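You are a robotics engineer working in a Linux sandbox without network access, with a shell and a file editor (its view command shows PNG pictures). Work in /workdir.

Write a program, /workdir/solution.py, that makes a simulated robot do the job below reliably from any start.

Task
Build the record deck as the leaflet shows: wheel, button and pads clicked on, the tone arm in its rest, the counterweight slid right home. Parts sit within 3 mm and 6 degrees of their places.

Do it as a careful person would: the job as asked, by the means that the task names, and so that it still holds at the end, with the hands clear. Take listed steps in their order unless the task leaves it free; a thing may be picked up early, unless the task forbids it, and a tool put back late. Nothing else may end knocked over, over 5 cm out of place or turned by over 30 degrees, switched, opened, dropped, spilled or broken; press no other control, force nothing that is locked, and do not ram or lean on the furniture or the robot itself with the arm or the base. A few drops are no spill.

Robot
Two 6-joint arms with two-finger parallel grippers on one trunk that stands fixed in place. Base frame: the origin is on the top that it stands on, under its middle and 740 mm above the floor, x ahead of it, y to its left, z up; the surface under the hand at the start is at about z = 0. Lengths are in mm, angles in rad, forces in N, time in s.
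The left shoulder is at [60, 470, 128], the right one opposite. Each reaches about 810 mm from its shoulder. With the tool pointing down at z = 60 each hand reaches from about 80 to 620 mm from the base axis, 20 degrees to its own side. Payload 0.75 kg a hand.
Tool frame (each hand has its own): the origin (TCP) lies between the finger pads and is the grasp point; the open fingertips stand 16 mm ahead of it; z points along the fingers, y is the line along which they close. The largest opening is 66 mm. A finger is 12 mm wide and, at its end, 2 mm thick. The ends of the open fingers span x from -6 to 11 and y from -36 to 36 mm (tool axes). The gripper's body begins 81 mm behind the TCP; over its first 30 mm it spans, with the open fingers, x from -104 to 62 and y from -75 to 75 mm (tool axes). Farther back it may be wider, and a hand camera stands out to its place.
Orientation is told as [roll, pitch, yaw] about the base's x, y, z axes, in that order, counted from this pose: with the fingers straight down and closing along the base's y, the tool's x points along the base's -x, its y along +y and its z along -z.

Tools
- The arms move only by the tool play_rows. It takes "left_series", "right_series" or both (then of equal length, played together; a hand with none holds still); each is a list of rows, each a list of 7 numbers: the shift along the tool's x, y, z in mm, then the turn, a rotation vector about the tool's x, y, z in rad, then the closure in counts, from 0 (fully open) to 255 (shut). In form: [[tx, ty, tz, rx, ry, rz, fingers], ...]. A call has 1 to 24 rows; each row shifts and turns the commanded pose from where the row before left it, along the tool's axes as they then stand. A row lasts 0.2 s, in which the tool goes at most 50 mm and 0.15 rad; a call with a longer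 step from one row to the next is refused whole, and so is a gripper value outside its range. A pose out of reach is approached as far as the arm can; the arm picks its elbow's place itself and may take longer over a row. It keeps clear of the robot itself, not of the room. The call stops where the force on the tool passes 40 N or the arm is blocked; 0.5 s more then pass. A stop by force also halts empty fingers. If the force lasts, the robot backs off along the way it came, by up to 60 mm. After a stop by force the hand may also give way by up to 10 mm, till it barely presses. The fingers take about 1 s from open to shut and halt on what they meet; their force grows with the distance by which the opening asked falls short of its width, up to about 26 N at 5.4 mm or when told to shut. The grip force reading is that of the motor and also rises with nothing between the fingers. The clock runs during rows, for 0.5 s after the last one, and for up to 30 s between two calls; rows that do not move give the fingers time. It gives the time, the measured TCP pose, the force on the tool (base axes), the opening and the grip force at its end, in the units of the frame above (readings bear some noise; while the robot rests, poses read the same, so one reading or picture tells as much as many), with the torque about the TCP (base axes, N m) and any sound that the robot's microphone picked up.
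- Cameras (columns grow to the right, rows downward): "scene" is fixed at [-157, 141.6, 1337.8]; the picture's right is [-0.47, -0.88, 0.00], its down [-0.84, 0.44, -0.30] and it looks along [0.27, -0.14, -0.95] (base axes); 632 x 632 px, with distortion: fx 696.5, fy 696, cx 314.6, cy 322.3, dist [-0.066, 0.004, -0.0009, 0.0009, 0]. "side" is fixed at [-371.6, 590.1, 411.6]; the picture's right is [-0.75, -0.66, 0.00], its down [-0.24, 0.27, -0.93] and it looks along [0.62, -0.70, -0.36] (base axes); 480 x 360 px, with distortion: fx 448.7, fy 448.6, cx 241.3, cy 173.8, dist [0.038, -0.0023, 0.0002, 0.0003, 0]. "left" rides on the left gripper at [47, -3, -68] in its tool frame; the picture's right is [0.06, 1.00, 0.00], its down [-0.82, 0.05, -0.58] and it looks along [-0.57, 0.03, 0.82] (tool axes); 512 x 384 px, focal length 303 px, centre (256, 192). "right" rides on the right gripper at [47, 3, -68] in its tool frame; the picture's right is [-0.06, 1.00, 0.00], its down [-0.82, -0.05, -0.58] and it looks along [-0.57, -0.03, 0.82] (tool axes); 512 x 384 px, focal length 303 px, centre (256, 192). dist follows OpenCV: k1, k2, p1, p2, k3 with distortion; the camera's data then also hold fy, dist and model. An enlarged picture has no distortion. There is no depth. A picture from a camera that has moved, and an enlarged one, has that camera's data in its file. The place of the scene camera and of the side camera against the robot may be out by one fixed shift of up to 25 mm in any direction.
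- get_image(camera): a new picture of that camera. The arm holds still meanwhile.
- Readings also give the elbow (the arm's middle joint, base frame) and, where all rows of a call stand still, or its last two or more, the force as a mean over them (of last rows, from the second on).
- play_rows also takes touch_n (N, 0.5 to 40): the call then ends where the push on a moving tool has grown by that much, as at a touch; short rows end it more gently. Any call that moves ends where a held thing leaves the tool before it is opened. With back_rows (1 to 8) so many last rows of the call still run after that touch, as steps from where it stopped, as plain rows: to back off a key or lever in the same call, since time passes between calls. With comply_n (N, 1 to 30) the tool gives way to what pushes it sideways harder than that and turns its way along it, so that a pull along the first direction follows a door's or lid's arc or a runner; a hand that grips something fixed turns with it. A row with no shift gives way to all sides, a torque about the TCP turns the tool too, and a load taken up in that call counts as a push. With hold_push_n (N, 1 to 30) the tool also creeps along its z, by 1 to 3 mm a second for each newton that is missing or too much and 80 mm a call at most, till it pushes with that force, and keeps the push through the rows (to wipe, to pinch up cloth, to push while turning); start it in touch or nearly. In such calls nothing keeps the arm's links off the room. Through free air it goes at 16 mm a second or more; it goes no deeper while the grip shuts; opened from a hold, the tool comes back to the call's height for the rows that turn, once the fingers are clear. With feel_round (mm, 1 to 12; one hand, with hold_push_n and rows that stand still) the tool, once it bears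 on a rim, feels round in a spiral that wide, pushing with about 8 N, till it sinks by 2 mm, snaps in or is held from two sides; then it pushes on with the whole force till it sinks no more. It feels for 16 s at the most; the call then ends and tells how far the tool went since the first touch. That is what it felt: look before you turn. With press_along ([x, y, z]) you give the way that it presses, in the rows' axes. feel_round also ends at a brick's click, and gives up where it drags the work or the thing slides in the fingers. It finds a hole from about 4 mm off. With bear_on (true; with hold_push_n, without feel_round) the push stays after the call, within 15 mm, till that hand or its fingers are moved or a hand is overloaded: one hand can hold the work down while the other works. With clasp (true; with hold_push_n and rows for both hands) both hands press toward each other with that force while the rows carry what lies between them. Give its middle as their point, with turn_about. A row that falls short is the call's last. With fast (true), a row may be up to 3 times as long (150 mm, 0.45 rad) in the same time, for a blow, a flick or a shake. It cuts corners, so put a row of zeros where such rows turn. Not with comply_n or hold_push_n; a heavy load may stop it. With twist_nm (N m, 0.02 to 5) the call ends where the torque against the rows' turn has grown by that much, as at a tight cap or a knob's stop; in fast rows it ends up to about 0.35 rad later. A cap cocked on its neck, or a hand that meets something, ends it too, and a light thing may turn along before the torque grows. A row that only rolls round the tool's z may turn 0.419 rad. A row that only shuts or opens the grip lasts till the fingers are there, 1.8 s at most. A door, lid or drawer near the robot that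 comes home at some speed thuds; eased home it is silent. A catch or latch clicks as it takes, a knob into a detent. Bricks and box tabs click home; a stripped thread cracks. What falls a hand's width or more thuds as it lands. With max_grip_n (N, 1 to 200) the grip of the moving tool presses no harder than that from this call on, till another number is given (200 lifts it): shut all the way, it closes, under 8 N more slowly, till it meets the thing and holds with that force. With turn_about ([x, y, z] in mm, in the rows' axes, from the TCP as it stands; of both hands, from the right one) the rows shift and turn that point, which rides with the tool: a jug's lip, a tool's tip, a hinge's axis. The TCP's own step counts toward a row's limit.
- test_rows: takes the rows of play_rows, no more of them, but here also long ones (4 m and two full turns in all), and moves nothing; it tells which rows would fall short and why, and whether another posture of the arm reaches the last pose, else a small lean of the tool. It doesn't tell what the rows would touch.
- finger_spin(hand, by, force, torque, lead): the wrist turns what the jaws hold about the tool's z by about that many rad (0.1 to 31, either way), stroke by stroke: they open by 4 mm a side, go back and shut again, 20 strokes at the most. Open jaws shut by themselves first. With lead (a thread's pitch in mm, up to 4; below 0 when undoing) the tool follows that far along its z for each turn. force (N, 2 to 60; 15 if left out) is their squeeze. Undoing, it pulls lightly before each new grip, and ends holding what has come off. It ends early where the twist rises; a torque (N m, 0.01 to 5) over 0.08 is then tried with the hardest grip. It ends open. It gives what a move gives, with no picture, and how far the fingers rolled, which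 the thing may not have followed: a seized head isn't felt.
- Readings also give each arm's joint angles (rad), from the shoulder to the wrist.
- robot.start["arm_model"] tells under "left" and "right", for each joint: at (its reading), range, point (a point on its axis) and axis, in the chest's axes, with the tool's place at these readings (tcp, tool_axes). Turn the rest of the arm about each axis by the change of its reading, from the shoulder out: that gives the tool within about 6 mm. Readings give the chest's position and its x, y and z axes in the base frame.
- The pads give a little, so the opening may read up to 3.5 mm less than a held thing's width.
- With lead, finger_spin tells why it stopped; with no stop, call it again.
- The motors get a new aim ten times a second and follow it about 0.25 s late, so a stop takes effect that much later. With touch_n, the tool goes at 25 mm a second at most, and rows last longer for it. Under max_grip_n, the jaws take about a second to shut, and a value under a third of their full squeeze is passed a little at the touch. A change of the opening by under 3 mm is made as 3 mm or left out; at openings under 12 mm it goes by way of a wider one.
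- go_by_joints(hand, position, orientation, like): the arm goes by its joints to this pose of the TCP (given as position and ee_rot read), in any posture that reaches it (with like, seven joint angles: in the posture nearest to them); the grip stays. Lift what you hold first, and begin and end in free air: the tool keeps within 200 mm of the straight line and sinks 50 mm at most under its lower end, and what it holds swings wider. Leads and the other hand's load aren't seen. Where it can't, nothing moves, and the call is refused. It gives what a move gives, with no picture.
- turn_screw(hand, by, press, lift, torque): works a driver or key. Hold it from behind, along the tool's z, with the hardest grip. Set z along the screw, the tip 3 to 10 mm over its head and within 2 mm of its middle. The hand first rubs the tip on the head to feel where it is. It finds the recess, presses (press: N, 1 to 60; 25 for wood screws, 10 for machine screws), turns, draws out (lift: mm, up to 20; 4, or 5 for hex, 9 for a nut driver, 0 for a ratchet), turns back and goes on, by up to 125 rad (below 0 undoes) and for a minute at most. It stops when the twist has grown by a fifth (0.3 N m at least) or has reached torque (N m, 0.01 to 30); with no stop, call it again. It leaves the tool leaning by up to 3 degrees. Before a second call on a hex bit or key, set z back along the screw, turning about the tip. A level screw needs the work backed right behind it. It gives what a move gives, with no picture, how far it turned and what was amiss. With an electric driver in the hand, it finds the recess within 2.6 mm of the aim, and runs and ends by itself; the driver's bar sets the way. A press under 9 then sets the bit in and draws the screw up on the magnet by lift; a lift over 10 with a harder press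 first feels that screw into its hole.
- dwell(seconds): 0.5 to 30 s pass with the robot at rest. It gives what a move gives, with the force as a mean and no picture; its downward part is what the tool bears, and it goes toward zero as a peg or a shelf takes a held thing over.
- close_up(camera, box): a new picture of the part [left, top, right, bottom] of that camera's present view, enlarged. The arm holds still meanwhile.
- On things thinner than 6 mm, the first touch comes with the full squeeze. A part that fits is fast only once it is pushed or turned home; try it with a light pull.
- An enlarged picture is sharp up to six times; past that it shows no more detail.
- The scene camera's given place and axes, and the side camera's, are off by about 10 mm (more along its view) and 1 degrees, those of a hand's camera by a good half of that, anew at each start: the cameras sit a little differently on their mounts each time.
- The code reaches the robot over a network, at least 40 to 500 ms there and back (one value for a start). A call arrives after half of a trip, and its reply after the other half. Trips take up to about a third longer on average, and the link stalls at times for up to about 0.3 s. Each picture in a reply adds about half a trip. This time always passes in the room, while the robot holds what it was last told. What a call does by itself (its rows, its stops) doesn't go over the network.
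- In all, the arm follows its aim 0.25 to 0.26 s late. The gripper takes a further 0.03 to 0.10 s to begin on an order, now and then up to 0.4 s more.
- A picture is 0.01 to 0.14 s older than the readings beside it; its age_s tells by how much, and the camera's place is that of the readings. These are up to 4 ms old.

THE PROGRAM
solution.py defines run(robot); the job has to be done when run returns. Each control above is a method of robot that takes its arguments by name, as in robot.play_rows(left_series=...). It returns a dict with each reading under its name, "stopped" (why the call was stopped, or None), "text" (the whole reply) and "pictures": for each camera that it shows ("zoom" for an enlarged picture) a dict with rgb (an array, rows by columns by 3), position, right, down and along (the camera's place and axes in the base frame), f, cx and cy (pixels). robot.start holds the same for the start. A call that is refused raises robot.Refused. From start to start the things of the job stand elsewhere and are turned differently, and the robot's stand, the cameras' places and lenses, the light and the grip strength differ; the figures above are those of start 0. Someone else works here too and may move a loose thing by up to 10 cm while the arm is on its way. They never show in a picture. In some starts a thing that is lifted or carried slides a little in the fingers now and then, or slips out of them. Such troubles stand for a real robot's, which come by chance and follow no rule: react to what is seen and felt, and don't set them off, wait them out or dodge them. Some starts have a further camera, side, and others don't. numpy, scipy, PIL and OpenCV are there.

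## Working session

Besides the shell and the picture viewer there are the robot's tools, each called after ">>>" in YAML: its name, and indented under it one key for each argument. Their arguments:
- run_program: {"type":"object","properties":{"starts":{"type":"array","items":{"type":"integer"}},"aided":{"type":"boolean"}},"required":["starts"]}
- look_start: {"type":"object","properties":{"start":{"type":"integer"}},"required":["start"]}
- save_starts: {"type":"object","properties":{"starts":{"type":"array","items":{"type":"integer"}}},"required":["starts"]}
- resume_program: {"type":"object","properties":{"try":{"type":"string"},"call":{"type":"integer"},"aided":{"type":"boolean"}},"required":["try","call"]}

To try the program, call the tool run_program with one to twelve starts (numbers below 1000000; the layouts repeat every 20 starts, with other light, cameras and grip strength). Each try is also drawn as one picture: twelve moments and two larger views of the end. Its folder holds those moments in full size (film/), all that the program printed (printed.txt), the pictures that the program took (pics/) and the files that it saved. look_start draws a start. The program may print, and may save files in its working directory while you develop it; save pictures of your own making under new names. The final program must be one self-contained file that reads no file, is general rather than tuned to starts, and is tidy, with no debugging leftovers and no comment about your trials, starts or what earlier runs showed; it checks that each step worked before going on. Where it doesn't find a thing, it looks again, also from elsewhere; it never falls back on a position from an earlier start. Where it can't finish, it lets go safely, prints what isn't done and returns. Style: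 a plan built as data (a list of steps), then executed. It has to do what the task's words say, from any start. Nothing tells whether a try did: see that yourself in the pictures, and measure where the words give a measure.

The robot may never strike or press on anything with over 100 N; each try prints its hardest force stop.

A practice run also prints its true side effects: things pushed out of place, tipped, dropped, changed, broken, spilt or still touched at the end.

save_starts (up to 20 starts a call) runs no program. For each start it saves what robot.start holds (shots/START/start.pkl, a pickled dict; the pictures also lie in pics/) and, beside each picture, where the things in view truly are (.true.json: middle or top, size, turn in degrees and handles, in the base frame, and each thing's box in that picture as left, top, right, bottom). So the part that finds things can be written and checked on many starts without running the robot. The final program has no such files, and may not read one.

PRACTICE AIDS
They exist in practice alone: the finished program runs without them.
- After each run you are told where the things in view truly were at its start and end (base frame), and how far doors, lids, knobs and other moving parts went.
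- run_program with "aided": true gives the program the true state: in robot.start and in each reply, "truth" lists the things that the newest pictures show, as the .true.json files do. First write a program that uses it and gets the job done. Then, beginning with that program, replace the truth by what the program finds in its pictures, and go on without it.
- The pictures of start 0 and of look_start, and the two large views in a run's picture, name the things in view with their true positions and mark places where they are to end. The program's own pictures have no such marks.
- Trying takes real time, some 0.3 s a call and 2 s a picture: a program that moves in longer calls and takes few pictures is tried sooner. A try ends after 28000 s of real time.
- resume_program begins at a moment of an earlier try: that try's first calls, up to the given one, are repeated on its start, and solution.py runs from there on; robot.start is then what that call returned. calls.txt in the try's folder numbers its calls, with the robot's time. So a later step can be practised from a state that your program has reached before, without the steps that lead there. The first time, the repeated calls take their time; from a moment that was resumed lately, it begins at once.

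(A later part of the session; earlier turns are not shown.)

```bash
cd /workdir && cat src/70_grasps.py src/75_plan.py src/80_shop.py
```

```text
# ---------------------------------------------------------------- how the parts can be held

FINGER_MIDDLE, PAD_MIDDLE, PAD_END = 3.7, 3.0, 14.8
LEANS = [sign * angle * DEG for angle in (0, 12, 24, 34, 42, 50, 60, 75, 90, 105, 120, 130, 138, 146, 160, 180)
         for sign in ((1, -1) if 0 < angle < 180 else (1,))]
ANY_TURN = [pose(rotation=turn(Z * k * 15 * DEG)) for k in range(24)]
HALF_TURNS = ANY_TURN[::12]
STEEPEST = 58 * DEG
HOVER = 55.0
CAMERA_PLACE = np.array([47.0, 0, -68])
ROOM_COST = {18: 0.0, 11: 0.2, 7: 0.6, 4: 1.6, 2: 4.5}

Grasp = collections.namedtuple("Grasp", "tool width cost")
Hold = collections.namedtuple("Hold", "cost part q opening short")
Carry = collections.namedtuple("Carry", "cost hand grasp take leave")


class Kind:
    """A kind of part.

    Its grips are (width, from z, to z[, place]) of the lines along which the pads may touch it, its crown is
    (opening, z) for fingertips that press it home, its rests are the tilts at which it lies on a level top,
    and its turns are those that leave it the same.
    """

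    def __init__(self, shape, grips, crown, rests, turns=ANY_TURN, two_ended=False):
        self.shape, self.grips, self.crown, self.turns, self.two_ended = shape, grips, crown, turns, two_ended
        self.rests = [self.resting(tilt * DEG) for tilt in rests]
        self.is_round = turns is ANY_TURN
        self.middle = (shape.corners.min(axis=0) + shape.corners.max(axis=0)) / 2 * (Z if self.is_round else 1)

    def resting(self, tilt):
        T = pose(rotation=turn(Y * tilt))
        corners = apply(T, self.shape.corners)
        return shifted(T, -np.r_[corners[:, :2].mean(axis=0), corners[:, 2].min()])

    def aliases(self, T):
        """The poses that leave the part as it is at T; the first has its y axis level."""
        if self.is_round and abs(T[2, 2]) < 0.995:
            level = unit(np.cross(Z, T[:3, 2]))
            T = pose(T[:3, 3], np.c_[np.cross(level, T[:3, 2]), level, T[:3, 2]])
        ends = [T, T @ pose(2 * self.middle, turn(Y * math.pi))] if self.two_ended else [T]
        return [end @ spin for end in ends for spin in self.turns]

    def doubt(self, tool, width):
        """How badly, in mm, the hand's camera tells the sideways place of the part's end in a grasp."""
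        eye = apply(tool, CAMERA_PLACE)
        points, tangents = self.shape.outline(eye, 1.5)
        seen = ~fingers(width - 2).hides(apply(inv(tool), points), CAMERA_PLACE)
        pull = np.cross(tangents[seen], unit(points[seen] - eye))
        rows = np.c_[pull, np.cross(points[seen], pull)] / 0.25
        covariance = np.linalg.inv(rows.T @ rows + np.linalg.inv(spread(2, 3 * DEG)))
        return math.sqrt(covariance[0, 0] + covariance[1, 1])

    def grasps(self):
        """Poses of the tool in the part's frame, the firmest first."""
        found, leans = {}, LEANS if len(self.rests) > 1 or abs(self.rests[0][2, 2]) < 0.9 else LEANS[:5]
        for width, low, high, *place in self.grips:
            place = place[0] if place else np.eye(4)
            line = np.outer(np.arange(low + 0.25, high, 0.5), Z)
            skin = np.vstack([solid.skin(step)[0] for solid, step in zip(fingers(width + 1).solids, (2, 2, 4, 4))])
            for lean, bite, level in itertools.product(leans, (3.5, 6, 9, 14), np.linspace(low, high, 7)[1:-1]):
                tool = pose(level * Z, turn(Y * lean) @ TOOL_DOWN) @ pose((-PAD_MIDDLE, 0, bite - PAD_END))
                x, _, z = apply(inv(tool), line).T
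                held = 0.5 * ((abs(x - PAD_MIDDLE) < 5.5) & (z > -8) & (z < PAD_END - 1)).sum()
                tool = place @ tool
                key = (round(lean, 2), *np.round(tool[:3, 3] / 2.5), *np.round(tool[:3, 1]))
                if held >= 5 and key not in found and self.shape.depth(apply(tool, skin)).max() < 0:
                    found[key] = Grasp(tool, width, 36 / min(held, 18) + 2 / bite + 6 * self.doubt(tool, width))
        return sorted(found.values(), key=lambda grasp: grasp.cost)


KINDS = {
    "bearing": Kind(BEARING, [(24, 22, 31), (15.8, 1, 21)], (15, 31), (0, 80.5, 180)),
    "spindle": Kind(SPINDLE, [(7, 41, 71), (20, 31, 39)], (13, 39), (90,)),
    "wheel": Kind(WHEEL, [(23, 16, 29.5)], (8, 30), (0, 90, 180)),
    "button": Kind(BUTTON, [(26, 0, 15.5)], (8, 17), (0, 90, 180)),
    "platter": Kind(PLATTER, [(15, 0, 13.8, pose((27, 0, 0)) @ half) for half in HALF_TURNS], (22, 14), (0,), THIRDS),
    "pad": Kind(PAD, [(22, 0, 10.5)], (8, 12), (0, 90, 180)),
    "rest": Kind(REST, [(17, 56, 72)], (12, 72), (90,), HALF_TURNS),
    "pillar": Kind(PILLAR, [(18, 30, 60)], (12, 60), (95.4,)),
    "tone arm": Kind(TONE_ARM, [(22, 0, 18.5, half) for half in HALF_TURNS], (8, 20), (0,), [np.eye(4)]),
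    "weight": Kind(WEIGHT, [(22.8, 0, 12)], None, (0, 90), two_ended=True),
}


def strain(q):
    """A cost for working in a posture that is nearly stretched, nearly singular or near a joint's end."""
    elbow, wrist, room = q[2] / DEG, abs(q[4]) / DEG, joint_room(q) / DEG
    return max(0, 65 - elbow) ** 2 / 150 + max(0, 30 - wrist) / 8 + max(0, 14 - room) / 4


class Station:
    """Some poses of a part, at one of which it is to be taken or, given the way out, to be left.

    The hand may let go of it as far as leeway short of its place.
    """

    def __init__(self, poses, relief, way_out=None, leeway=0):
        self.poses, self.relief, self.way_out, self.leeway = poses, relief, way_out, leeway
        self.holds = {}

    def hold(self, hand, grasp):
        """The cheapest way for a hand to have the part here in this grasp, or None."""
        key = hand.name, grasp.tool.tobytes()
        if key not in self.holds:
            best = None
            for part in self.poses:
                best = self.hold_at(hand, grasp, part, best.cost if best else math.inf) or best
            self.holds[key] = best
        return self.holds[key]

    def hold_at(self, hand, grasp, part, limit):
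        tool, way_out = part @ grasp.tool, self.way_out
        lean = angle_between(tool[:3, 2], -Z)
        q = hand.posture(tool) if lean < STEEPEST else None
        if q is None:
            return None
        cost = strain(q) + (lean / (35 * DEG)) ** 2 + 0.1 * abs(q[3]) + 0.05 * abs(q[5])
        if way_out is not None:
            cost += max(0, 80 - steering(jacobian(hand.name, q), way_out)[1]) / 12
        if cost >= limit:
            return None
        back = -HOVER * tool[:3, 2]
        ends = [hand.posture(shifted(tool, way), q) for way in (back, 40 * (Z if way_out is None else way_out))]
        if any(end is None for end in ends) or self.relief.gap(link_points(hand.name, q), 18) < 10:
            return None
        cost += 0.3 * sum(strain(end) for end in ends)
        ways = [0.2 * back, 0.5 * back, back]
        if way_out is None:
            choices = [(grasp.width + extra, 0, price) for extra, price in ((18, 0), (12, 0.4), (8, 1.5))]
        else:
            choices = [(grasp.width + 9, short, 0.25 * short) for short in range(0, int(self.leeway) + 1, 2)]
            ways += [12 * way_out, 30 * way_out]
        best = None
        for opening, short, price in choices:
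            if cost + price >= limit:
                break
            points = apply(tool, gripper_points(round(opening))) + (short * way_out if short else 0)
            room = self.relief.room(points, 1.5)
            room = room and min(room, self.relief.room(np.vstack([points + way for way in ways]), 1.5))
            if room and cost + price + ROOM_COST[room] < limit:
                limit = cost + price + ROOM_COST[room]
                best = Hold(limit, part, q, opening, short)
        return best


def best_carry(hands, kind, source, target, limit=math.inf):
    """The cheapest way, under a limit, to bring a part from one station to another in one grasp, or None."""
    best = None
    for grasp, hand in itertools.product(kind.grasps, hands):
        if grasp.cost >= limit:
            break
        take = source.hold(hand, grasp)
        leave = take and grasp.cost + take.cost < limit and target.hold(hand, grasp)
        if leave and grasp.cost + take.cost + leave.cost < limit:
            limit = grasp.cost + take.cost + leave.cost
            best = Carry(limit, hand, grasp, take, leave)
    return best


def free_spots(relief, hand, radius, count=2):
    """Level places on the table or the boards with room for a part, the best for this hand first."""
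    disc = np.array([r * turn(Z * a)[:, 0] for r in (0, 0.5, 1) for a in np.arange(16) * math.pi / 8])
    rated = []
    for x, y in itertools.product(range(110, 441, 15), range(-480, 481, 15)):
        spot = np.array([x, y, 0.0])
        reach = norm((spot - SHOULDER[hand.name])[:2])
        floor = relief.under(spot + radius * disc, 2)
        if 250 < reach < 480 and floor.max() < 12 and np.ptp(floor) < 2 and np.ptp(relief.under(spot + radius * disc, 7)) < 2:
            crowd = sum(np.minimum(relief.under(spot + r * disc, 18), 90).mean() for r in (60, 120))
            rated.append((crowd + abs(reach - 360) / 10, x, y, floor.max()))
    spots = []
    for _, *spot in sorted(rated):
        if len(spots) < count and all(norm(other - spot) > 90 for other in spots):
            spots.append(np.array(spot))
    return spots


def stopovers(relief, hand, kind):
    """Poses in which a part could be set down."""
    radius = 6 + max(np.hypot(*apply(rest, kind.shape.corners)[:, :2].T).max() for rest in kind.rests)
    return [pose(spot, turn(Z * yaw)) @ rest for spot in free_spots(relief, hand, radius) for rest in kind.rests
            for yaw in (np.arange(12) * 30 * DEG if abs(rest[2, 2]) < 0.99 or not kind.is_round else [0])]


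def best_detour(hands, kind, source, target, limit):
    """The first carry of the cheapest way by a stopover; failing that, of one that at least sets the part free."""
    best, stops = None, [T for hand in hands for T in stopovers(source.relief, hand, kind)]
    for T in stops:
        onward = best_carry(hands, kind, Station(kind.aliases(T), source.relief), target, limit - 3)
        first = onward and best_carry(hands, kind, source, Station(kind.aliases(T), source.relief, Z, 4), limit - onward.cost)
        if first:
            best, limit = first, first.cost + onward.cost
    if best is None and limit == math.inf:
        best = best_carry(hands, kind, source, Station([A for T in stops for A in kind.aliases(T)], source.relief, Z, 4))
    return best
# ---------------------------------------------------------------- the leaflet's steps

# A part goes onto another, to a seat in that one's frame, by sliding a depth along the seat's z axis.
Step = collections.namedtuple("Step", "part onto seat depth clicks", defaults=[False])

PLAN = [
    Step("bearing", "plinth", pose((*BEARING_AT, -21.4)), 21.4),
    Step("spindle", "bearing", pose((0, 0, 0.5)), 30.5),
    Step("wheel", "plinth", pose((*WHEEL_AT, 3.2)), 10.8, clicks=True),
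    Step("button", "plinth", pose((*BUTTON_AT, 3.2)), 10.8, clicks=True),
    Step("platter", "spindle", pose((0, 0, 39)), 34),
    Step("pad 1", "platter", THIRDS[0] @ pose((56, 0, 13.8)), 7.2, clicks=True),
    Step("pad 2", "platter", THIRDS[2] @ pose((56, 0, 13.8)), 7.2, clicks=True),
    Step("pad 3", "platter", THIRDS[1] @ pose((56, 0, 13.8)), 7.2, clicks=True),
    Step("rest", "plinth", pose((*REST_AT, -21.4)), 21.4),
    Step("pillar", "plinth", pose((*PILLAR_AT, -21.4)), 21.4),
    Step("tone arm", "pillar", pose((0, 0, 60)), 12),
    Step("weight", "tone arm", pose((11, 0, 8), swing(Z, X)), 23),
]


def kind_of(name):
    return KINDS[name.rstrip(" 123")]
# ---------------------------------------------------------------- the robot at its bench

PARKED = {"left": pose((330, 560, 260), TOOL_DOWN), "right": pose((330, -560, 260), TOOL_DOWN)}
YAW_DOUBT = {"plinth": 0.6 * DEG, "platter": 2 * DEG, "tone arm": 0.6 * DEG}


class Shop:
    """Both hands and what is known of the bench."""

    def __init__(self, robot):
        self.robot, self.bench = robot, Bench()
        self.hands = [Hand(robot, name) for name in SHOULDER]

    def park(self, hand):
        if norm(hand.tool[:3, 3] - PARKED[hand.name][:3, 3]) > 40:
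            hand.transit(hand.posture(PARKED[hand.name]), self.bench.relief(hand.load))

    def go(self, hand, T, near=None):
        """Takes a hand to a pose, with the other one out of the way."""
        q = hand.posture(T, near)
        if q is None:
            raise Setback(f"the {hand.name} arm can't get there")
        for other in self.hands:
            if other is not hand:
                self.park(other)
        hand.transit(q, self.bench.relief(hand.load))

    def calibrate(self):
        """Has each hand look at the plinth from several sides, and from more of them while its views disagree."""
        calibration, unsure = Calibration(self.hands, self.bench["plinth"].T), self.hands
        for farther in (0, 30, 60):
            for hand, ((x, y), yaw, lean, distance) in itertools.product(unsure, CALIBRATION_VIEWS):
                point = apply(self.bench["plinth"].T, (x, y if hand.name == "left" else -y, 0))
                with contextlib.suppress(Setback):
                    self.go(hand, hand.viewpoint(point, (yaw + farther / 3) * DEG, lean * DEG, distance + farther))
                    calibration.views.append((hand, hand.look()))
            unsure = calibration.work_out()
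            if not unsure:
                self.bench.place("plinth", calibration.plinth)
                return
        raise Setback("the hands' cameras can't be calibrated")

    def face(self, point, distance=190):
        """Takes the nearer hand, opened wide, to where its camera looks down on a point; gives that hand."""
        relief = self.bench.relief()
        for hand in sorted(self.hands, key=lambda hand: norm(point - SHOULDER[hand.name])):
            for lean, yaw, farther in itertools.product((-15, 5, 25, -35), (0, 40, -40, 90, -90), (0, 40)):
                T = hand.viewpoint(point, yaw * DEG, lean * DEG, distance + farther)
                q = hand.posture(T)
                if q is not None and strain(q) < 2 and hand.is_clear(q, q, relief, 18, 22):
                    hand.set_opening(FULL_OPENING)
                    self.go(hand, T)
                    return hand
        raise Setback("no hand can look there")

    def confirm(self, part, hand):
        """Measures a loose part from where the hand is; it has to be about where it was thought to be."""
        view = hand.look(around(part.corners, 10))
        hidden, middle = hidden_by(self.bench.others(part)), part.corners.mean(axis=0)
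        upright, is_round = abs(part.T[2, 2]) > 0.999, kind_of(part.name).is_round
        slack = spread(3, (0.4 if upright else 3) * DEG, (1e-4 if upright and is_round else 4 * DEG), rise=1.2)
        starts = (part.T, slide(part.shape, [part.T], view, 10, 0.7, hidden))
        best = max((fit(part.shape, T, [view], slack, 3, 0.6, hidden, middle) for T in starts), key=lambda f: f.evidence)
        if best.support < 0.3:
            raise Setback("it isn't where it was")
        part.T = best.T

    def refit(self, thing, views, about, *ignored):
        """Measures anew where a piece of the deck is, in one view after another; the deck shifts with it."""
        hidden, yaw, T = hidden_by(self.bench.others(thing, *ignored)), YAW_DOUBT.get(thing.name, 1e-4), thing.T
        about = apply(inv(T), about)
        for view in views:
            slack, point = spread(1.5, 1e-4, yaw, rise=0.02), apply(T, about)
            best = fit(thing.shape, T, [view], slack, 2, 0.8, hidden, point)
            if best.support < 0.4 and view is views[0]:
                turns = [T @ pose(rotation=turn(Z * k * yaw)) for k in range(-6, 7)]
                best = max(best, fit(thing.shape, level_with(T, slide(thing.shape, turns, view, 15, 1, hidden), view), [view],
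                                     slack, 3, 0.8, hidden, point), key=lambda f: f.evidence)
            if best.support < 0.2:
                raise Setback(f"the {thing.name} isn't where it was")
            T, yaw = best.T, min(yaw, 0.2 * DEG)
        self.bench.place("plinth", shifted(self.bench["plinth"].T, T[:3, 3] - thing.T[:3, 3]))
        self.bench.place(thing.name, T)
```

```bash
cd /workdir && cat src/85_work.py dev/aid.py dev/world.py dev/trace.py
```

```text
# ---------------------------------------------------------------- putting one part in its place

PAD_POINT = np.array([PAD_MIDDLE, 0, 10.0])
SEARCH = [(0, 0), (0, 0), (0.9, 0), (-0.9, 0), (0, 0.9), (0, -0.9)]
GIVE = 12.0
PRESS_LEANS = np.array([0, 10, -10, 20, -20]) * DEG


def fingertips_at(point, lean):
    return pose(point, turn(Y * lean) @ TOOL_DOWN) @ pose((-FINGER_MIDDLE, 0, -PAD_END))


class Fitter:
    """Does one step of the plan."""

    def __init__(self, shop, step):
        self.shop, self.bench, self.hands = shop, shop.bench, shop.hands
        self.step, self.kind = step, kind_of(step.part)
        self.part, self.receiver = self.bench[step.part], self.bench[step.onto]
        self.is_on = self.clicked = False

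    @property
    def seat(self):
        return self.receiver.T @ self.step.seat

    @property
    def mouth(self):
        """Where the part's end begins to slide onto its seat."""
        return self.seat @ pose(self.step.depth * Z)

    def target(self):
        way_out = self.seat[:3, 2]
        return Station([self.seat @ spin for spin in self.kind.turns], self.bench.relief(self.part), way_out,
                       min(10, self.step.depth - 6) if way_out[2] > 0.9 else 0)

    def fetch(self):
        """Takes the part in a grasp in which it can be seated; it may be set down and taken anew for that."""
        for _ in range(5):
            target = self.target()
            source = Station(self.kind.aliases(self.part.T), target.relief)
            direct = best_carry(self.hands, self.kind, source, target)
            detour = None
            if direct is None or direct.cost > 11:
                detour = best_detour(self.hands, self.kind, source, target, direct.cost - 2 if direct else math.inf)
            if detour is None and direct is None:
                raise Setback("no hand can take it")
            hand = self.take(detour or direct)
            if hand and detour is None:
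                return hand
            if hand:
                self.set_down(hand, self.kind.aliases(detour.leave.part))
        raise Setback("it can't be turned the right way")

    def take(self, carry):
        """Gives the hand that has taken the part, or None if a close look shows that the grasp won't do."""
        hand, part = carry.hand, self.part
        part.T = carry.take.part
        hand.set_opening(carry.take.opening)
        self.shop.go(hand, part.T @ carry.grasp.tool @ pose(-HOVER * Z), carry.take.q)
        self.shop.confirm(part, hand)
        if Station([part.T], self.bench.relief(part)).hold(hand, carry.grasp) is None:
            return None
        tool = part.T @ carry.grasp.tool
        hand.move((tool @ pose(-16 * Z), 60), (tool, 30))
        hand.set_opening(0)
        if abs(hand.opening + 1.5 - carry.grasp.width) > 3:
            self.let_go(hand, carry.take.opening)
            raise Setback("the fingers didn't close on it")
        hand.load, hand.load_pose = part, inv(hand.tool) @ part.T
        hand.move((shifted(hand.tool, 18 * Z), 25), loose=hand.light_joints(Z))
        hand.move((shifted(hand.tool, 30 * Z), 60))
        self.inspect(hand, firm=False)
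        return hand

    def inspect(self, hand, firm=True):
        """Measures how the part sits in the fingers, in which it may have slid or swung."""
        view = hand.look(around(apply(hand.held, self.part.shape.corners), 5))
        axes, pivot = np.kron(np.eye(2), view.tool[:3, :3]), apply(view.tool, PAD_POINT)
        slack = axes @ np.diag(np.r_[2, 0.8, 2, np.array([2, 4, 2]) * DEG] ** 2) @ axes.T
        guesses = [(3, 0, 0.1)] * firm + [(1.5, 0, 1)] + [(0, angle, 1) for angle in (8, -8, 18, -18, 30, -30)]
        rated = []
        for favour, angle, looseness in guesses:
            T = nudged(view.tool @ hand.load_pose, np.r_[0, 0, 0, view.tool[:3, 1] * angle * DEG], pivot)
            found = fit(self.part.shape, T, [view], slack * looseness ** 2, 3 * looseness, 0.5, about=pivot)
            rated.append((favour + found.evidence, found))
        best = max(rated, key=lambda r: r[0])[1]
        if best.support < 0.22:
            raise Setback("it isn't seen in the fingers")
        hand.load_pose = inv(view.tool) @ best.T
        return best

    def hold_for(self, hand, station):
        hold = station.hold(hand, Grasp(inv(hand.load_pose), hand.opening + 1.5, 0))
        if hold is None:
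            raise Setback("it can't be brought there as it is held")
        return hold

    def set_down(self, hand, poses):
        hold = self.hold_for(hand, Station(poses, self.bench.relief(self.part), Z, 4))
        tool = shifted(hold.part @ inv(hand.load_pose), hold.short * Z)
        self.shop.go(hand, shifted(tool, 40 * Z), hold.q)
        hand.move((shifted(tool, 10 * Z), 60), (tool, 20))
        self.let_go(hand, hold.opening)
        self.part.T = hold.part
        self.shop.confirm(self.part, hand)

    def let_go(self, hand, opening):
        if hand.load:
            self.part.T = hand.held
        hand.set_opening(opening)
        hand.load = None
        hand.move((hand.tool @ pose(-12 * Z), 30), (hand.tool @ pose(-HOVER * Z), 80))

    def sight(self, hand, hold):
        """Looks past the load at the seat, and notes where the thing that has it stands."""
        mouth, R = self.mouth[:3, 3], (hold.part @ inv(hand.load_pose))[:3, :3]
        relief, body, outlook = self.bench.relief(self.part), hand.body(), hand.outlook()
        for ahead, aside in itertools.product((105, 130, 160), (30, -30, 45, -45, 60, -60, 80, -80)):
            T = pose(mouth - R @ (8, aside, ahead), R)
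            if (hand.posture(T, hold.q) is not None and relief.gap(apply(T, body), 11) > 12
                    and outlook.shows(outlook.pixels(apply(inv(T), around(mouth, 7)))).all()):
                break
        else:
            return
        self.shop.go(hand, T, hold.q)
        views = [hand.look(), hand.look(around(mouth, 24))]
        for view in views:
            view.cover(self.part.shape, view.tool @ hand.load_pose)
        self.shop.refit(self.receiver, views, mouth, self.part)

    def insert(self, hand):
        """Slips the part onto its seat, slides it home as far as the fingers have room, and lets go."""
        self.sight(hand, self.hold_for(hand, self.target()))
        hold = self.hold_for(hand, self.target())
        spin, axis = inv(self.seat) @ hold.part, self.seat[:3, 2]
        self.shop.go(hand, shifted(self.mouth @ spin @ inv(hand.load_pose), 22 * axis), hold.q)
        for offset in SEARCH:
            self.inspect(hand)
            goal = self.mouth @ pose((*offset, 0)) @ spin
            hand.move((shifted(goal @ inv(hand.load_pose), 6 * axis), 25))
            if self.slip_on(hand, goal):
                break
            hand.move((shifted(hand.tool, 16 * axis), 25))
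        else:
            raise Setback("it doesn't slip onto its seat")
        self.is_on = True
        grip, force = pose(apply(inv(hand.load_pose), PAD_POINT)[2] * Z), 18 if axis[2] > 0.9 else 7
        end = self.seat @ pose((hold.short or -GIVE * self.step.clicks) * Z) @ spin
        hand.drive(hand.load_pose @ grip, end @ grip, force, not self.kind.is_round)
        self.let_go(hand, hold.opening)

    def slip_on(self, hand, goal):
        """Brings the part's end through the mouth; tells whether it went in."""
        with_turn = not self.kind.is_round
        hand.settle(hand.load_pose, goal, with_turn)
        for _ in range(3):
            depth = min(-3.5, hand.miss(hand.load_pose, goal)[2] - 3)
            hand.ease(*hand.correction(hand.load_pose, goal @ pose(depth * Z), with_turn), 9)
            if hand.miss(hand.load_pose, goal)[2] < -1.7:
                self.inspect(hand)
                miss = hand.miss(hand.load_pose, goal)
                if miss[2] < -1.5 or norm(miss[:2]) > 2.5:
                    return norm(miss[:2]) < 2.5
        return False

    def standing_out(self, hand):
        """Looks how far the part stands out from its place; None if it isn't on its seat."""
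        step, shape, axis = self.step, self.part.shape, self.seat[:3, 2]
        view = hand.look(around(apply(self.seat, shape.corners), step.depth / 2 + 10))
        if step.onto in ("platter", "tone arm"):
            self.shop.refit(self.receiver, [view], self.receiver.T[:3, 3], self.part)
        nearest = min((self.seat @ spin for spin in self.kind.turns), key=lambda T: norm(difference(T, self.part.T)[3:]))
        home = self.seat if self.kind.is_round else nearest
        slack = spread(0.5, 1.5 * DEG, 1e-4 if self.kind.is_round else 3 * DEG, axis, 2)
        hidden = hidden_by(self.bench.others(self.part))
        T, support, *_ = max((fit(shape, shifted(home, out * axis), [view], slack, 1.5, 0.6, hidden)
                             for out in np.arange(0, step.depth, 2.5)), key=lambda f: f.evidence)
        miss = difference(inv(home) @ T, np.eye(4))
        if support < 0.25 or norm(miss[:2]) > 2 or norm(miss[3:]) > 4.5 * DEG:
            return None
        self.part.T = shifted(home, miss[2] * axis)
        return miss[2]

    def approach(self, poses, grasps, relief):
        """Brings a hand with empty fingers above the best of some grasps; gives the hand, the pose and the grasp."""
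        station = Station(poses, relief, Z)
        holds = [(station.hold(hand, grasp), hand, grasp) for hand in self.hands for grasp in grasps]
        hold, hand, grasp = min((h for h in holds if h[0]), key=lambda h: h[0].cost + h[2].cost, default=(None,) * 3)
        if hold is None:
            raise Setback("no hand can press it")
        hand.set_opening(hold.opening)
        self.shop.go(hand, hold.part @ grasp.tool @ pose(-HOVER * Z), hold.q)
        return hand, hold.part, grasp

    def press(self, out):
        """Presses on the part with two fingertips till it clicks or goes no farther; gives the hand."""
        opening, top = self.kind.crown
        grasps = [Grasp(fingertips_at(top * Z, lean), opening - 9, abs(lean)) for lean in PRESS_LEANS]
        spins = HALF_TURNS if self.kind.turns is HALF_TURNS else ANY_TURN
        hand, part, grasp = self.approach([self.part.T @ spin for spin in spins], grasps, self.bench.relief(self.part))
        tool, crown = part @ grasp.tool, part @ pose(top * Z)
        hand.move((shifted(tool, 14 * Z), 80), (shifted(tool, 6 * Z), 40))
        hand.settle(inv(tool) @ crown, crown)
        hand.heard_click = False
        hand.drive(inv(tool) @ crown, crown @ pose(-(out + GIVE) * Z), 26)
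        hand.move((shifted(hand.tool, 10 * Z), 40), (shifted(hand.tool, 10 * Z) @ pose(-45 * Z), 80))
        return hand

    def squeeze(self, out):
        """Pinches the weight and the tone arm's hub together, so that nothing pushes the deck; gives the hand."""
        width = min(FULL_OPENING - 9, 34 + 1.5 * out)
        middle = self.receiver.T @ pose((6 + max(out / 4, out + 17 - width / 2), 0, 13.3), turn(Z * math.pi / 2))
        grasps = [Grasp(fingertips_at((0, 0, 0), lean), width, abs(lean)) for lean in PRESS_LEANS]
        relief = self.bench.relief(self.part, self.receiver)
        hand, middle, grasp = self.approach([middle @ half for half in HALF_TURNS], grasps, relief)
        tool = middle @ grasp.tool
        hand.move((tool @ pose(-16 * Z), 60), (tool, 25))
        hand.set_opening(0)
        hand.ease(np.zeros(6), hand.light_joints(Z))
        self.let_go(hand, width + 9)
        return hand

    def secure(self, hand):
        """Presses the part till it is seen to be home and, if it has to, has clicked."""
        for presses in range(4):
            self.clicked |= hand.heard_click
            out = self.standing_out(hand)
            if out is None:
                self.is_on = False
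                raise Setback("it isn't on its seat")
            if out < (2.2 if presses or self.clicked else 1.0) and (self.clicked or not self.step.clicks):
                self.part.T = shifted(self.part.T, -out * self.seat[:3, 2])
                self.bench.seated[self.step.part] = self.step.onto
                return
            if presses < 3:
                hand = self.press(out) if self.kind.crown else self.squeeze(out)
        raise Setback("it doesn't go home")

    def recover(self, keep):
        """Draws the hands back after a setback. Gives the hand that keeps the part, or finds the part anew."""
        for hand in self.hands:
            hand.anchor()
            if hand.load and hand.opening < 3:
                hand.load = None
            if hand.load and not self.is_on:
                near_seat = norm(hand.held[:3, 3] - self.mouth[:3, 3]) < 12
                way = self.seat[:3, 2] if near_seat else Z
                hand.move((shifted(hand.tool, 20 * way), 20), loose=hand.light_joints(way))
                self.inspect(hand)
                if keep:
                    return hand
                relief = self.bench.relief(self.part)
                self.set_down(hand, [A for T in stopovers(relief, hand, self.kind) for A in self.kind.aliases(T)])
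            elif hand.load or self.bench.relief().gap(apply(hand.tool, hand.body()), 18) < 20:
                self.let_go(hand, hand.opening + 10 * bool(hand.load))
        if self.is_on:
            return self.shop.face(self.mouth[:3, 3])
        self.shop.locate(self.part)
        return None

    def run(self, attempts=6):
        """Tells whether the step got done."""
        hand = None
        for attempt in range(attempts):
            try:
                if attempt:
                    hand = self.recover(keep=attempt % 2 == 1)
                if not self.is_on:
                    hand = hand or self.fetch()
                    hand.heard_click = self.clicked = False
                    self.insert(hand)
                self.secure(hand)
                return True
            except Setback as why:
                print(f"{self.step.part}: {why}")
        return False
def fixtures(P):
    return [Thing('post',Shape(turned((32,600))),pose()),Thing('leaflet',Shape(*[block((194+16*k,-270,0),(386,270,44*(k+1))) for k in range(6)]),shifted(P,-Z*38))]+[Thing(n+' base',Shape(turned((105,25),(70,90))),pose(SHOULDER[n]*(1,1,0))) for n in SHOULDER]
def restore(robot,path):
    st=pickle.load(open(path,'rb')); robot.start=dict(robot.start); robot.start['pictures']=pickle.load(open('/workdir/shots/0/start.pkl','rb'))['pictures']
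    shop=Shop(robot); shapes={k:t.shape for k,t in true_things(load_truth(0)).items()}
    for k,T in st['things'].items(): shop.bench.add(k,shapes[k],T)
    shop.bench.seated=st['seated']
    for h,d in zip(shop.hands,st['hands']): h.__dict__.update(d)
    CFG['base']=st['call']; return shop
def orient(shop,t):
    k=t.name
    if abs(t.T[2,2])<.999 and k!='weight':
        h=shop.face(t.corners.mean(0)); v=h.look(around(t.corners,12)); m=apply(t.T,kind_of(k).middle)
        fs=[]
        for a in(0,180,90,270):
          for dz in (-4,0,4):
            T=slide(t.shape,[nudged(t.T,np.r_[0,0,dz,0,0,a*DEG],m)],v,8,.7); fs.append(fit(t.shape,T,[v],spread(3,3*DEG,5*DEG,rise=3),3,.6,about=m))
        t.T,s,*_=max(fs,key=lambda f:f.evidence); say('lying',k,round(s,2),'low %.1f'%t.corners[:,2].min()); snap(v,[(t.shape,t.T)],'lying'); del _FITS[:]
def locate(shop,part):
    for h in shop.hands: shop.park(h)
    th=true_things(shop.robot.get_image(camera='scene')['truth'],shop.W); c=[t for k,t in th.items() if k.rstrip(' 123')==part.name.rstrip(' 123')]
    c=[t for t in c if all(norm(t.corners.mean(0)-o.corners.mean(0))>8 for o in shop.bench.others(part))]
    if not c: raise Setback('not found')
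    part.T=min(c,key=lambda t:norm(t.T[:3,3]-part.T[:3,3])).T; say('located',part.name,part.T[:3,3]); orient(shop,part)
Shop.locate=locate
_print=print
def print(*a): say('PRINT',*a); _print(*a)
def experiment(robot):
    shop=Shop(robot); tr=robot.start['truth']; p=[t for t in tr if 'plinth' in t['name']][0]['centre']; P=pose((p[0],p[1],38))
    for t in fixtures(P)+[Thing('all',Shape(block((-200,-480,0),(290,480,85))),shifted(P,-Z*38)),Thing('plinth',PLINTH,P)]: shop.bench[t.name]=t
    shop.calibrate(); del _FITS[:]; shop.W=shop.bench['plinth'].T@inv(P); del shop.bench['all']
    th=true_things(tr,shop.W); shop.bench.update(th)
    todo=[s for s in PLAN if s.part not in CFG.get('skip',())]
    for s in todo: orient(shop,th[s.part])
    for step in todo:
        if step.onto!='plinth' and step.onto not in shop.bench.seated: continue
        say('==',step.part,'clock',robot.clock)
        f=Fitter(shop,step)
        if not f.run(CFG.get('attempts',2)):
            try: f.is_on=False; f.recover(False)
            except Setback as e: say('recover failed',e)
    for h in shop.hands: shop.park(h)
    print('seated',list(shop.bench.seated))
NAMES={'bearing':'bearing','spindle':'spindle','spoked':'platter','pillar':'pillar','arm rest':'rest','tone':'tone arm','weight':'weight','wheel':'wheel','button':'button','pad':'pad'}
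def true_things(truth,W=np.eye(4)):
    th={}
    for t in truth:
        T=pose(t['centre'][:2]+[t['foot_top_z'][0]],turn(Z*(t['yaw']+90)*DEG))
        if 'plinth' in t['name']: th['plinth']=Thing('plinth',PLINTH,W@shifted(T,Z*38))
        elif 'leaflet' in t['name']: th['leaflet']=Thing('leaflet',Shape(*[block((-97+8*k,-212,0),(97,212,22.2*(k+1))) for k in range(12)]),W@T)
        elif 'board' in t['name']: k='left board' if t['centre'][1]>0 else 'right board'; th[k]=Thing(k,LEFT_BOARD if t['centre'][1]>0 else RIGHT_BOARD,W@T)
        for key,k in NAMES.items():
            if key in t['name']:
                sh=KINDS[k].shape
                if k=='tone arm': T=T@pose((54,0,3))
                elif k=='weight' or t['tilt']:
                    R=turn(Z*t['yaw']*DEG)@turn(-Y*t['tilt']*DEG)
                    if k=='weight': R=R@swing(Z,Y) if t['foot_top_z'][1]-t['foot_top_z'][0]>15 else np.eye(3)
                    T=pose(t['centre'],R)@pose(-KINDS[k].middle)
                n=k
                if k=='pad': n='pad %d'%(1+sum(x.startswith('pad') for x in th))
                th[n]=Thing(n,sh,W@T)
    th['post']=Thing('post',Shape(turned((32,600))),pose())
    for n in SHOULDER: th[n+' base']=Thing(n+' base',Shape(turned((105,25),(70,90))),pose(SHOULDER[n]*(1,1,0)))
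    return th
def load_truth(s):
    d={}
    for c in('left','right','side','scene'):
        p=f'/workdir/shots/{s}/pics/000_{c}.true.json'
        if os.path.exists(p):
            for t in json.load(open(p))['things']: d[(t['name'],*t['centre'])]=t
    return list(d.values())
# dev only: logging, snapshots, checkpoints
import pickle, time, os, sys, traceback, json
np.set_printoptions(precision=1,suppress=True,linewidth=200)
U6=np.array([1,1,1,DEG,DEG,DEG])
_LOG=open('log.txt','w',buffering=1); _D=[0]; _R=[None]; _FITS=[]; _N=[0]
CFG=json.load(open('/workdir/dev/cfg.json'))
def say(*a): _LOG.write(' '*_D[0]+' '.join(str(x) for x in a)+'\n')
def fmt(v): return '('+' '.join('%.1f'%x for x in v)+')'
class Spy:
    def __init__(s,robot): s.r=robot; s.start=robot.start; s.Refused=robot.Refused; s.n=0; s.log=[]; s.truth={}; s.clock=0; _R[0]=s
    def __getattr__(s,name):
        f=getattr(s.r,name)
        def call(**kw):
            r=f(**kw); s.n+=1; s.clock=r.get('clock',s.clock)
            s.log.append((name,kw,{k:v for k,v in r.items() if k not in('pictures',)}))
            extra=' '.join(l for l in r['text'].split('\n') if not l.startswith(('left_','right_','chest','clock','left joints','right joints','truth','stops so far'))).strip()
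            if extra and name not in('get_image','close_up'): say('#',s.n,name,'|',extra[:300])
            return r
        return call
_fit=fit
def fit(shape,T,views,*a,**k):
    r=_fit(shape,T,views,*a,**k); _FITS.append((shape,T,views,r)); return r
def snap(v,items,tag,hidden=None):
    im=np.clip(255*(v.rgb[:,:,::-1]/255)**.75,0,255).astype(np.uint8).copy()
    for shape,T in items:
        for p in seen_edges(shape,T,v,.5)[2]: x,y=np.round(p).astype(int); im[y,x]=(255,0,255)
    _N[0]+=1; n='v%03d_%s'%(_N[0],tag.replace(' ','')); cv2.putText(im,n,(4,14),0,.5,(0,255,255),1); cv2.imwrite(n+'.jpg',im)
    if CFG.get('pkl'): pickle.dump((tag,v.rgb.astype(np.uint8),v.f,v.centre,v.camera,v.covered,[T for _,T in items],getattr(v,'tool',None)),open(n+'.pkl','wb'))
def traced(cls,name,post=None,shot=False):
    f=getattr(cls,name)
    def g(self,*a,**k):
        n0=len(_FITS); r=None; err=''
        _D[0]+=1
        try: r=f(self,*a,**k); return r
        except Setback as e: err='!! '+str(e)[:80]; raise
        finally:
            _D[0]-=1; extra=''
            if shot and len(_FITS)>n0:
                k_=[i for i,x in enumerate(_FITS[n0:]) if x[3] is r]; sh,T0,vs,(T,s,ev,_)=_FITS[n0+k_[0]] if k_ else max(_FITS[n0:],key=lambda x:x[3][2]); extra='s%.2f%s d%s'%(s,' h%d'%k_[0] if k_ else '',fmt(difference(T,_FITS[n0][1])/U6))
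                tag=getattr(getattr(self,'part',None) or a[0],'name','')
                for v in vs: snap(v,[(sh,T)],tag+'_'+name)
                extra+=' v%d'%_N[0]; del _FITS[n0:]
            try: p=post(self,r,*a,**k) if post else ''
            except Exception as e: p='(post %s)'%e
            say(name,'#%d'%_R[0].n,extra,p,err)
    setattr(cls,name,g)
def _end(h,goal): return fmt(apply(inv(goal),h.held[:3,3]))+' rot'+fmt(turn_of(inv(goal)@h.held)/DEG)
def _F(h): return 'F'+fmt(h.reply[h.name+'_ft_force'])
traced(Shop,'confirm',shot=True); traced(Shop,'refit',shot=True)
traced(Fitter,'inspect',lambda s,r,h,**k:'open %.1f'%h.opening,shot=True)
traced(Fitter,'standing_out',lambda s,r,h:str(r if r is None else round(r,1)),shot=True)
traced(Fitter,'take',lambda s,r,c:'%s cost %.1f lean %.0f w%.0f op%.0f short%d tool%s'%(c.hand.name,c.cost,angle_between(c.grasp.tool[:3,2],-Z)/DEG,c.grasp.width,c.take.opening,c.leave.short,fmt(c.grasp.tool[:3,3])))
traced(Fitter,'set_down'); traced(Fitter,'press'); traced(Fitter,'squeeze'); traced(Shop,'face')
traced(Fitter,'slip_on',lambda s,r,h,g:'%s %s %s'%(r,_path(h,h.load_pose,g),_F(h)))
_E=[]; _ease=Hand.ease
def _ease2(s,change,loose,rows=6,bend=0.):
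    try: _ease(s,change,loose,rows,bend)
    finally: _E.append((s.tool,float(norm(np.linalg.pinv(s.levers(s.tool[:3,3])[:3].T)@(bend*STIFFNESS)))*1e3))
Hand.ease=_ease2
def _path(s,rider,goal):
    o=' '.join(fmt(apply(inv(goal),(T@rider)[:3,3]))+('%.0f'%F if F else '') for T,F in _E); del _E[:]; return o
traced(Hand,'settle',lambda s,r,rider,g,*a:_path(s,rider,g))
traced(Hand,'drive',lambda s,r,rider,g,*a:_path(s,rider,g)+' '+_F(s))
_wo=Calibration.work_out
def _wo2(s): r=_wo(s); say('cal',s.solve(),[h.name for h in r]); del _FITS[:]; return r
Calibration.work_out=_wo2
_let=Fitter.let_go
def _let_go(s,h,o):
    if h.load: say('let go at',_end(h,s.seat),_F(h))
    _let(s,h,o)
_drive=Hand.drive
def _drive2(s,*a):
    r=_drive(s,*a)
    if CFG.get('drivepic'): snap(s.look(),[],'driven')
    return r
Hand.drive=_drive2
Fitter.let_go=_let_go
def checkpoint(shop,tag):
    st=dict(things={k:t.T for k,t in shop.bench.items()},seated=shop.bench.seated,hands=[{k:getattr(h,k) for k in('flaws','told_mount','aim','closure','trim')} for h in shop.hands],call=_R[0].n+CFG.get('base',0))
    pickle.dump(st,open('ck_%s.pkl'%tag.replace(' ',''),'wb')); say('== CHECKPOINT',tag,'call',st['call'],'clock',_R[0].clock)
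def run(robot):
    robot=Spy(robot); t0=time.time()
    try: experiment(robot)
    except Exception: say(traceback.format_exc()); print('FAILED',traceback.format_exc()[-300:])
    pickle.dump(robot.log,open('calls.pkl','wb')); say('calls',robot.n,'real',time.time()-t0,'cpu',time.process_time())
```

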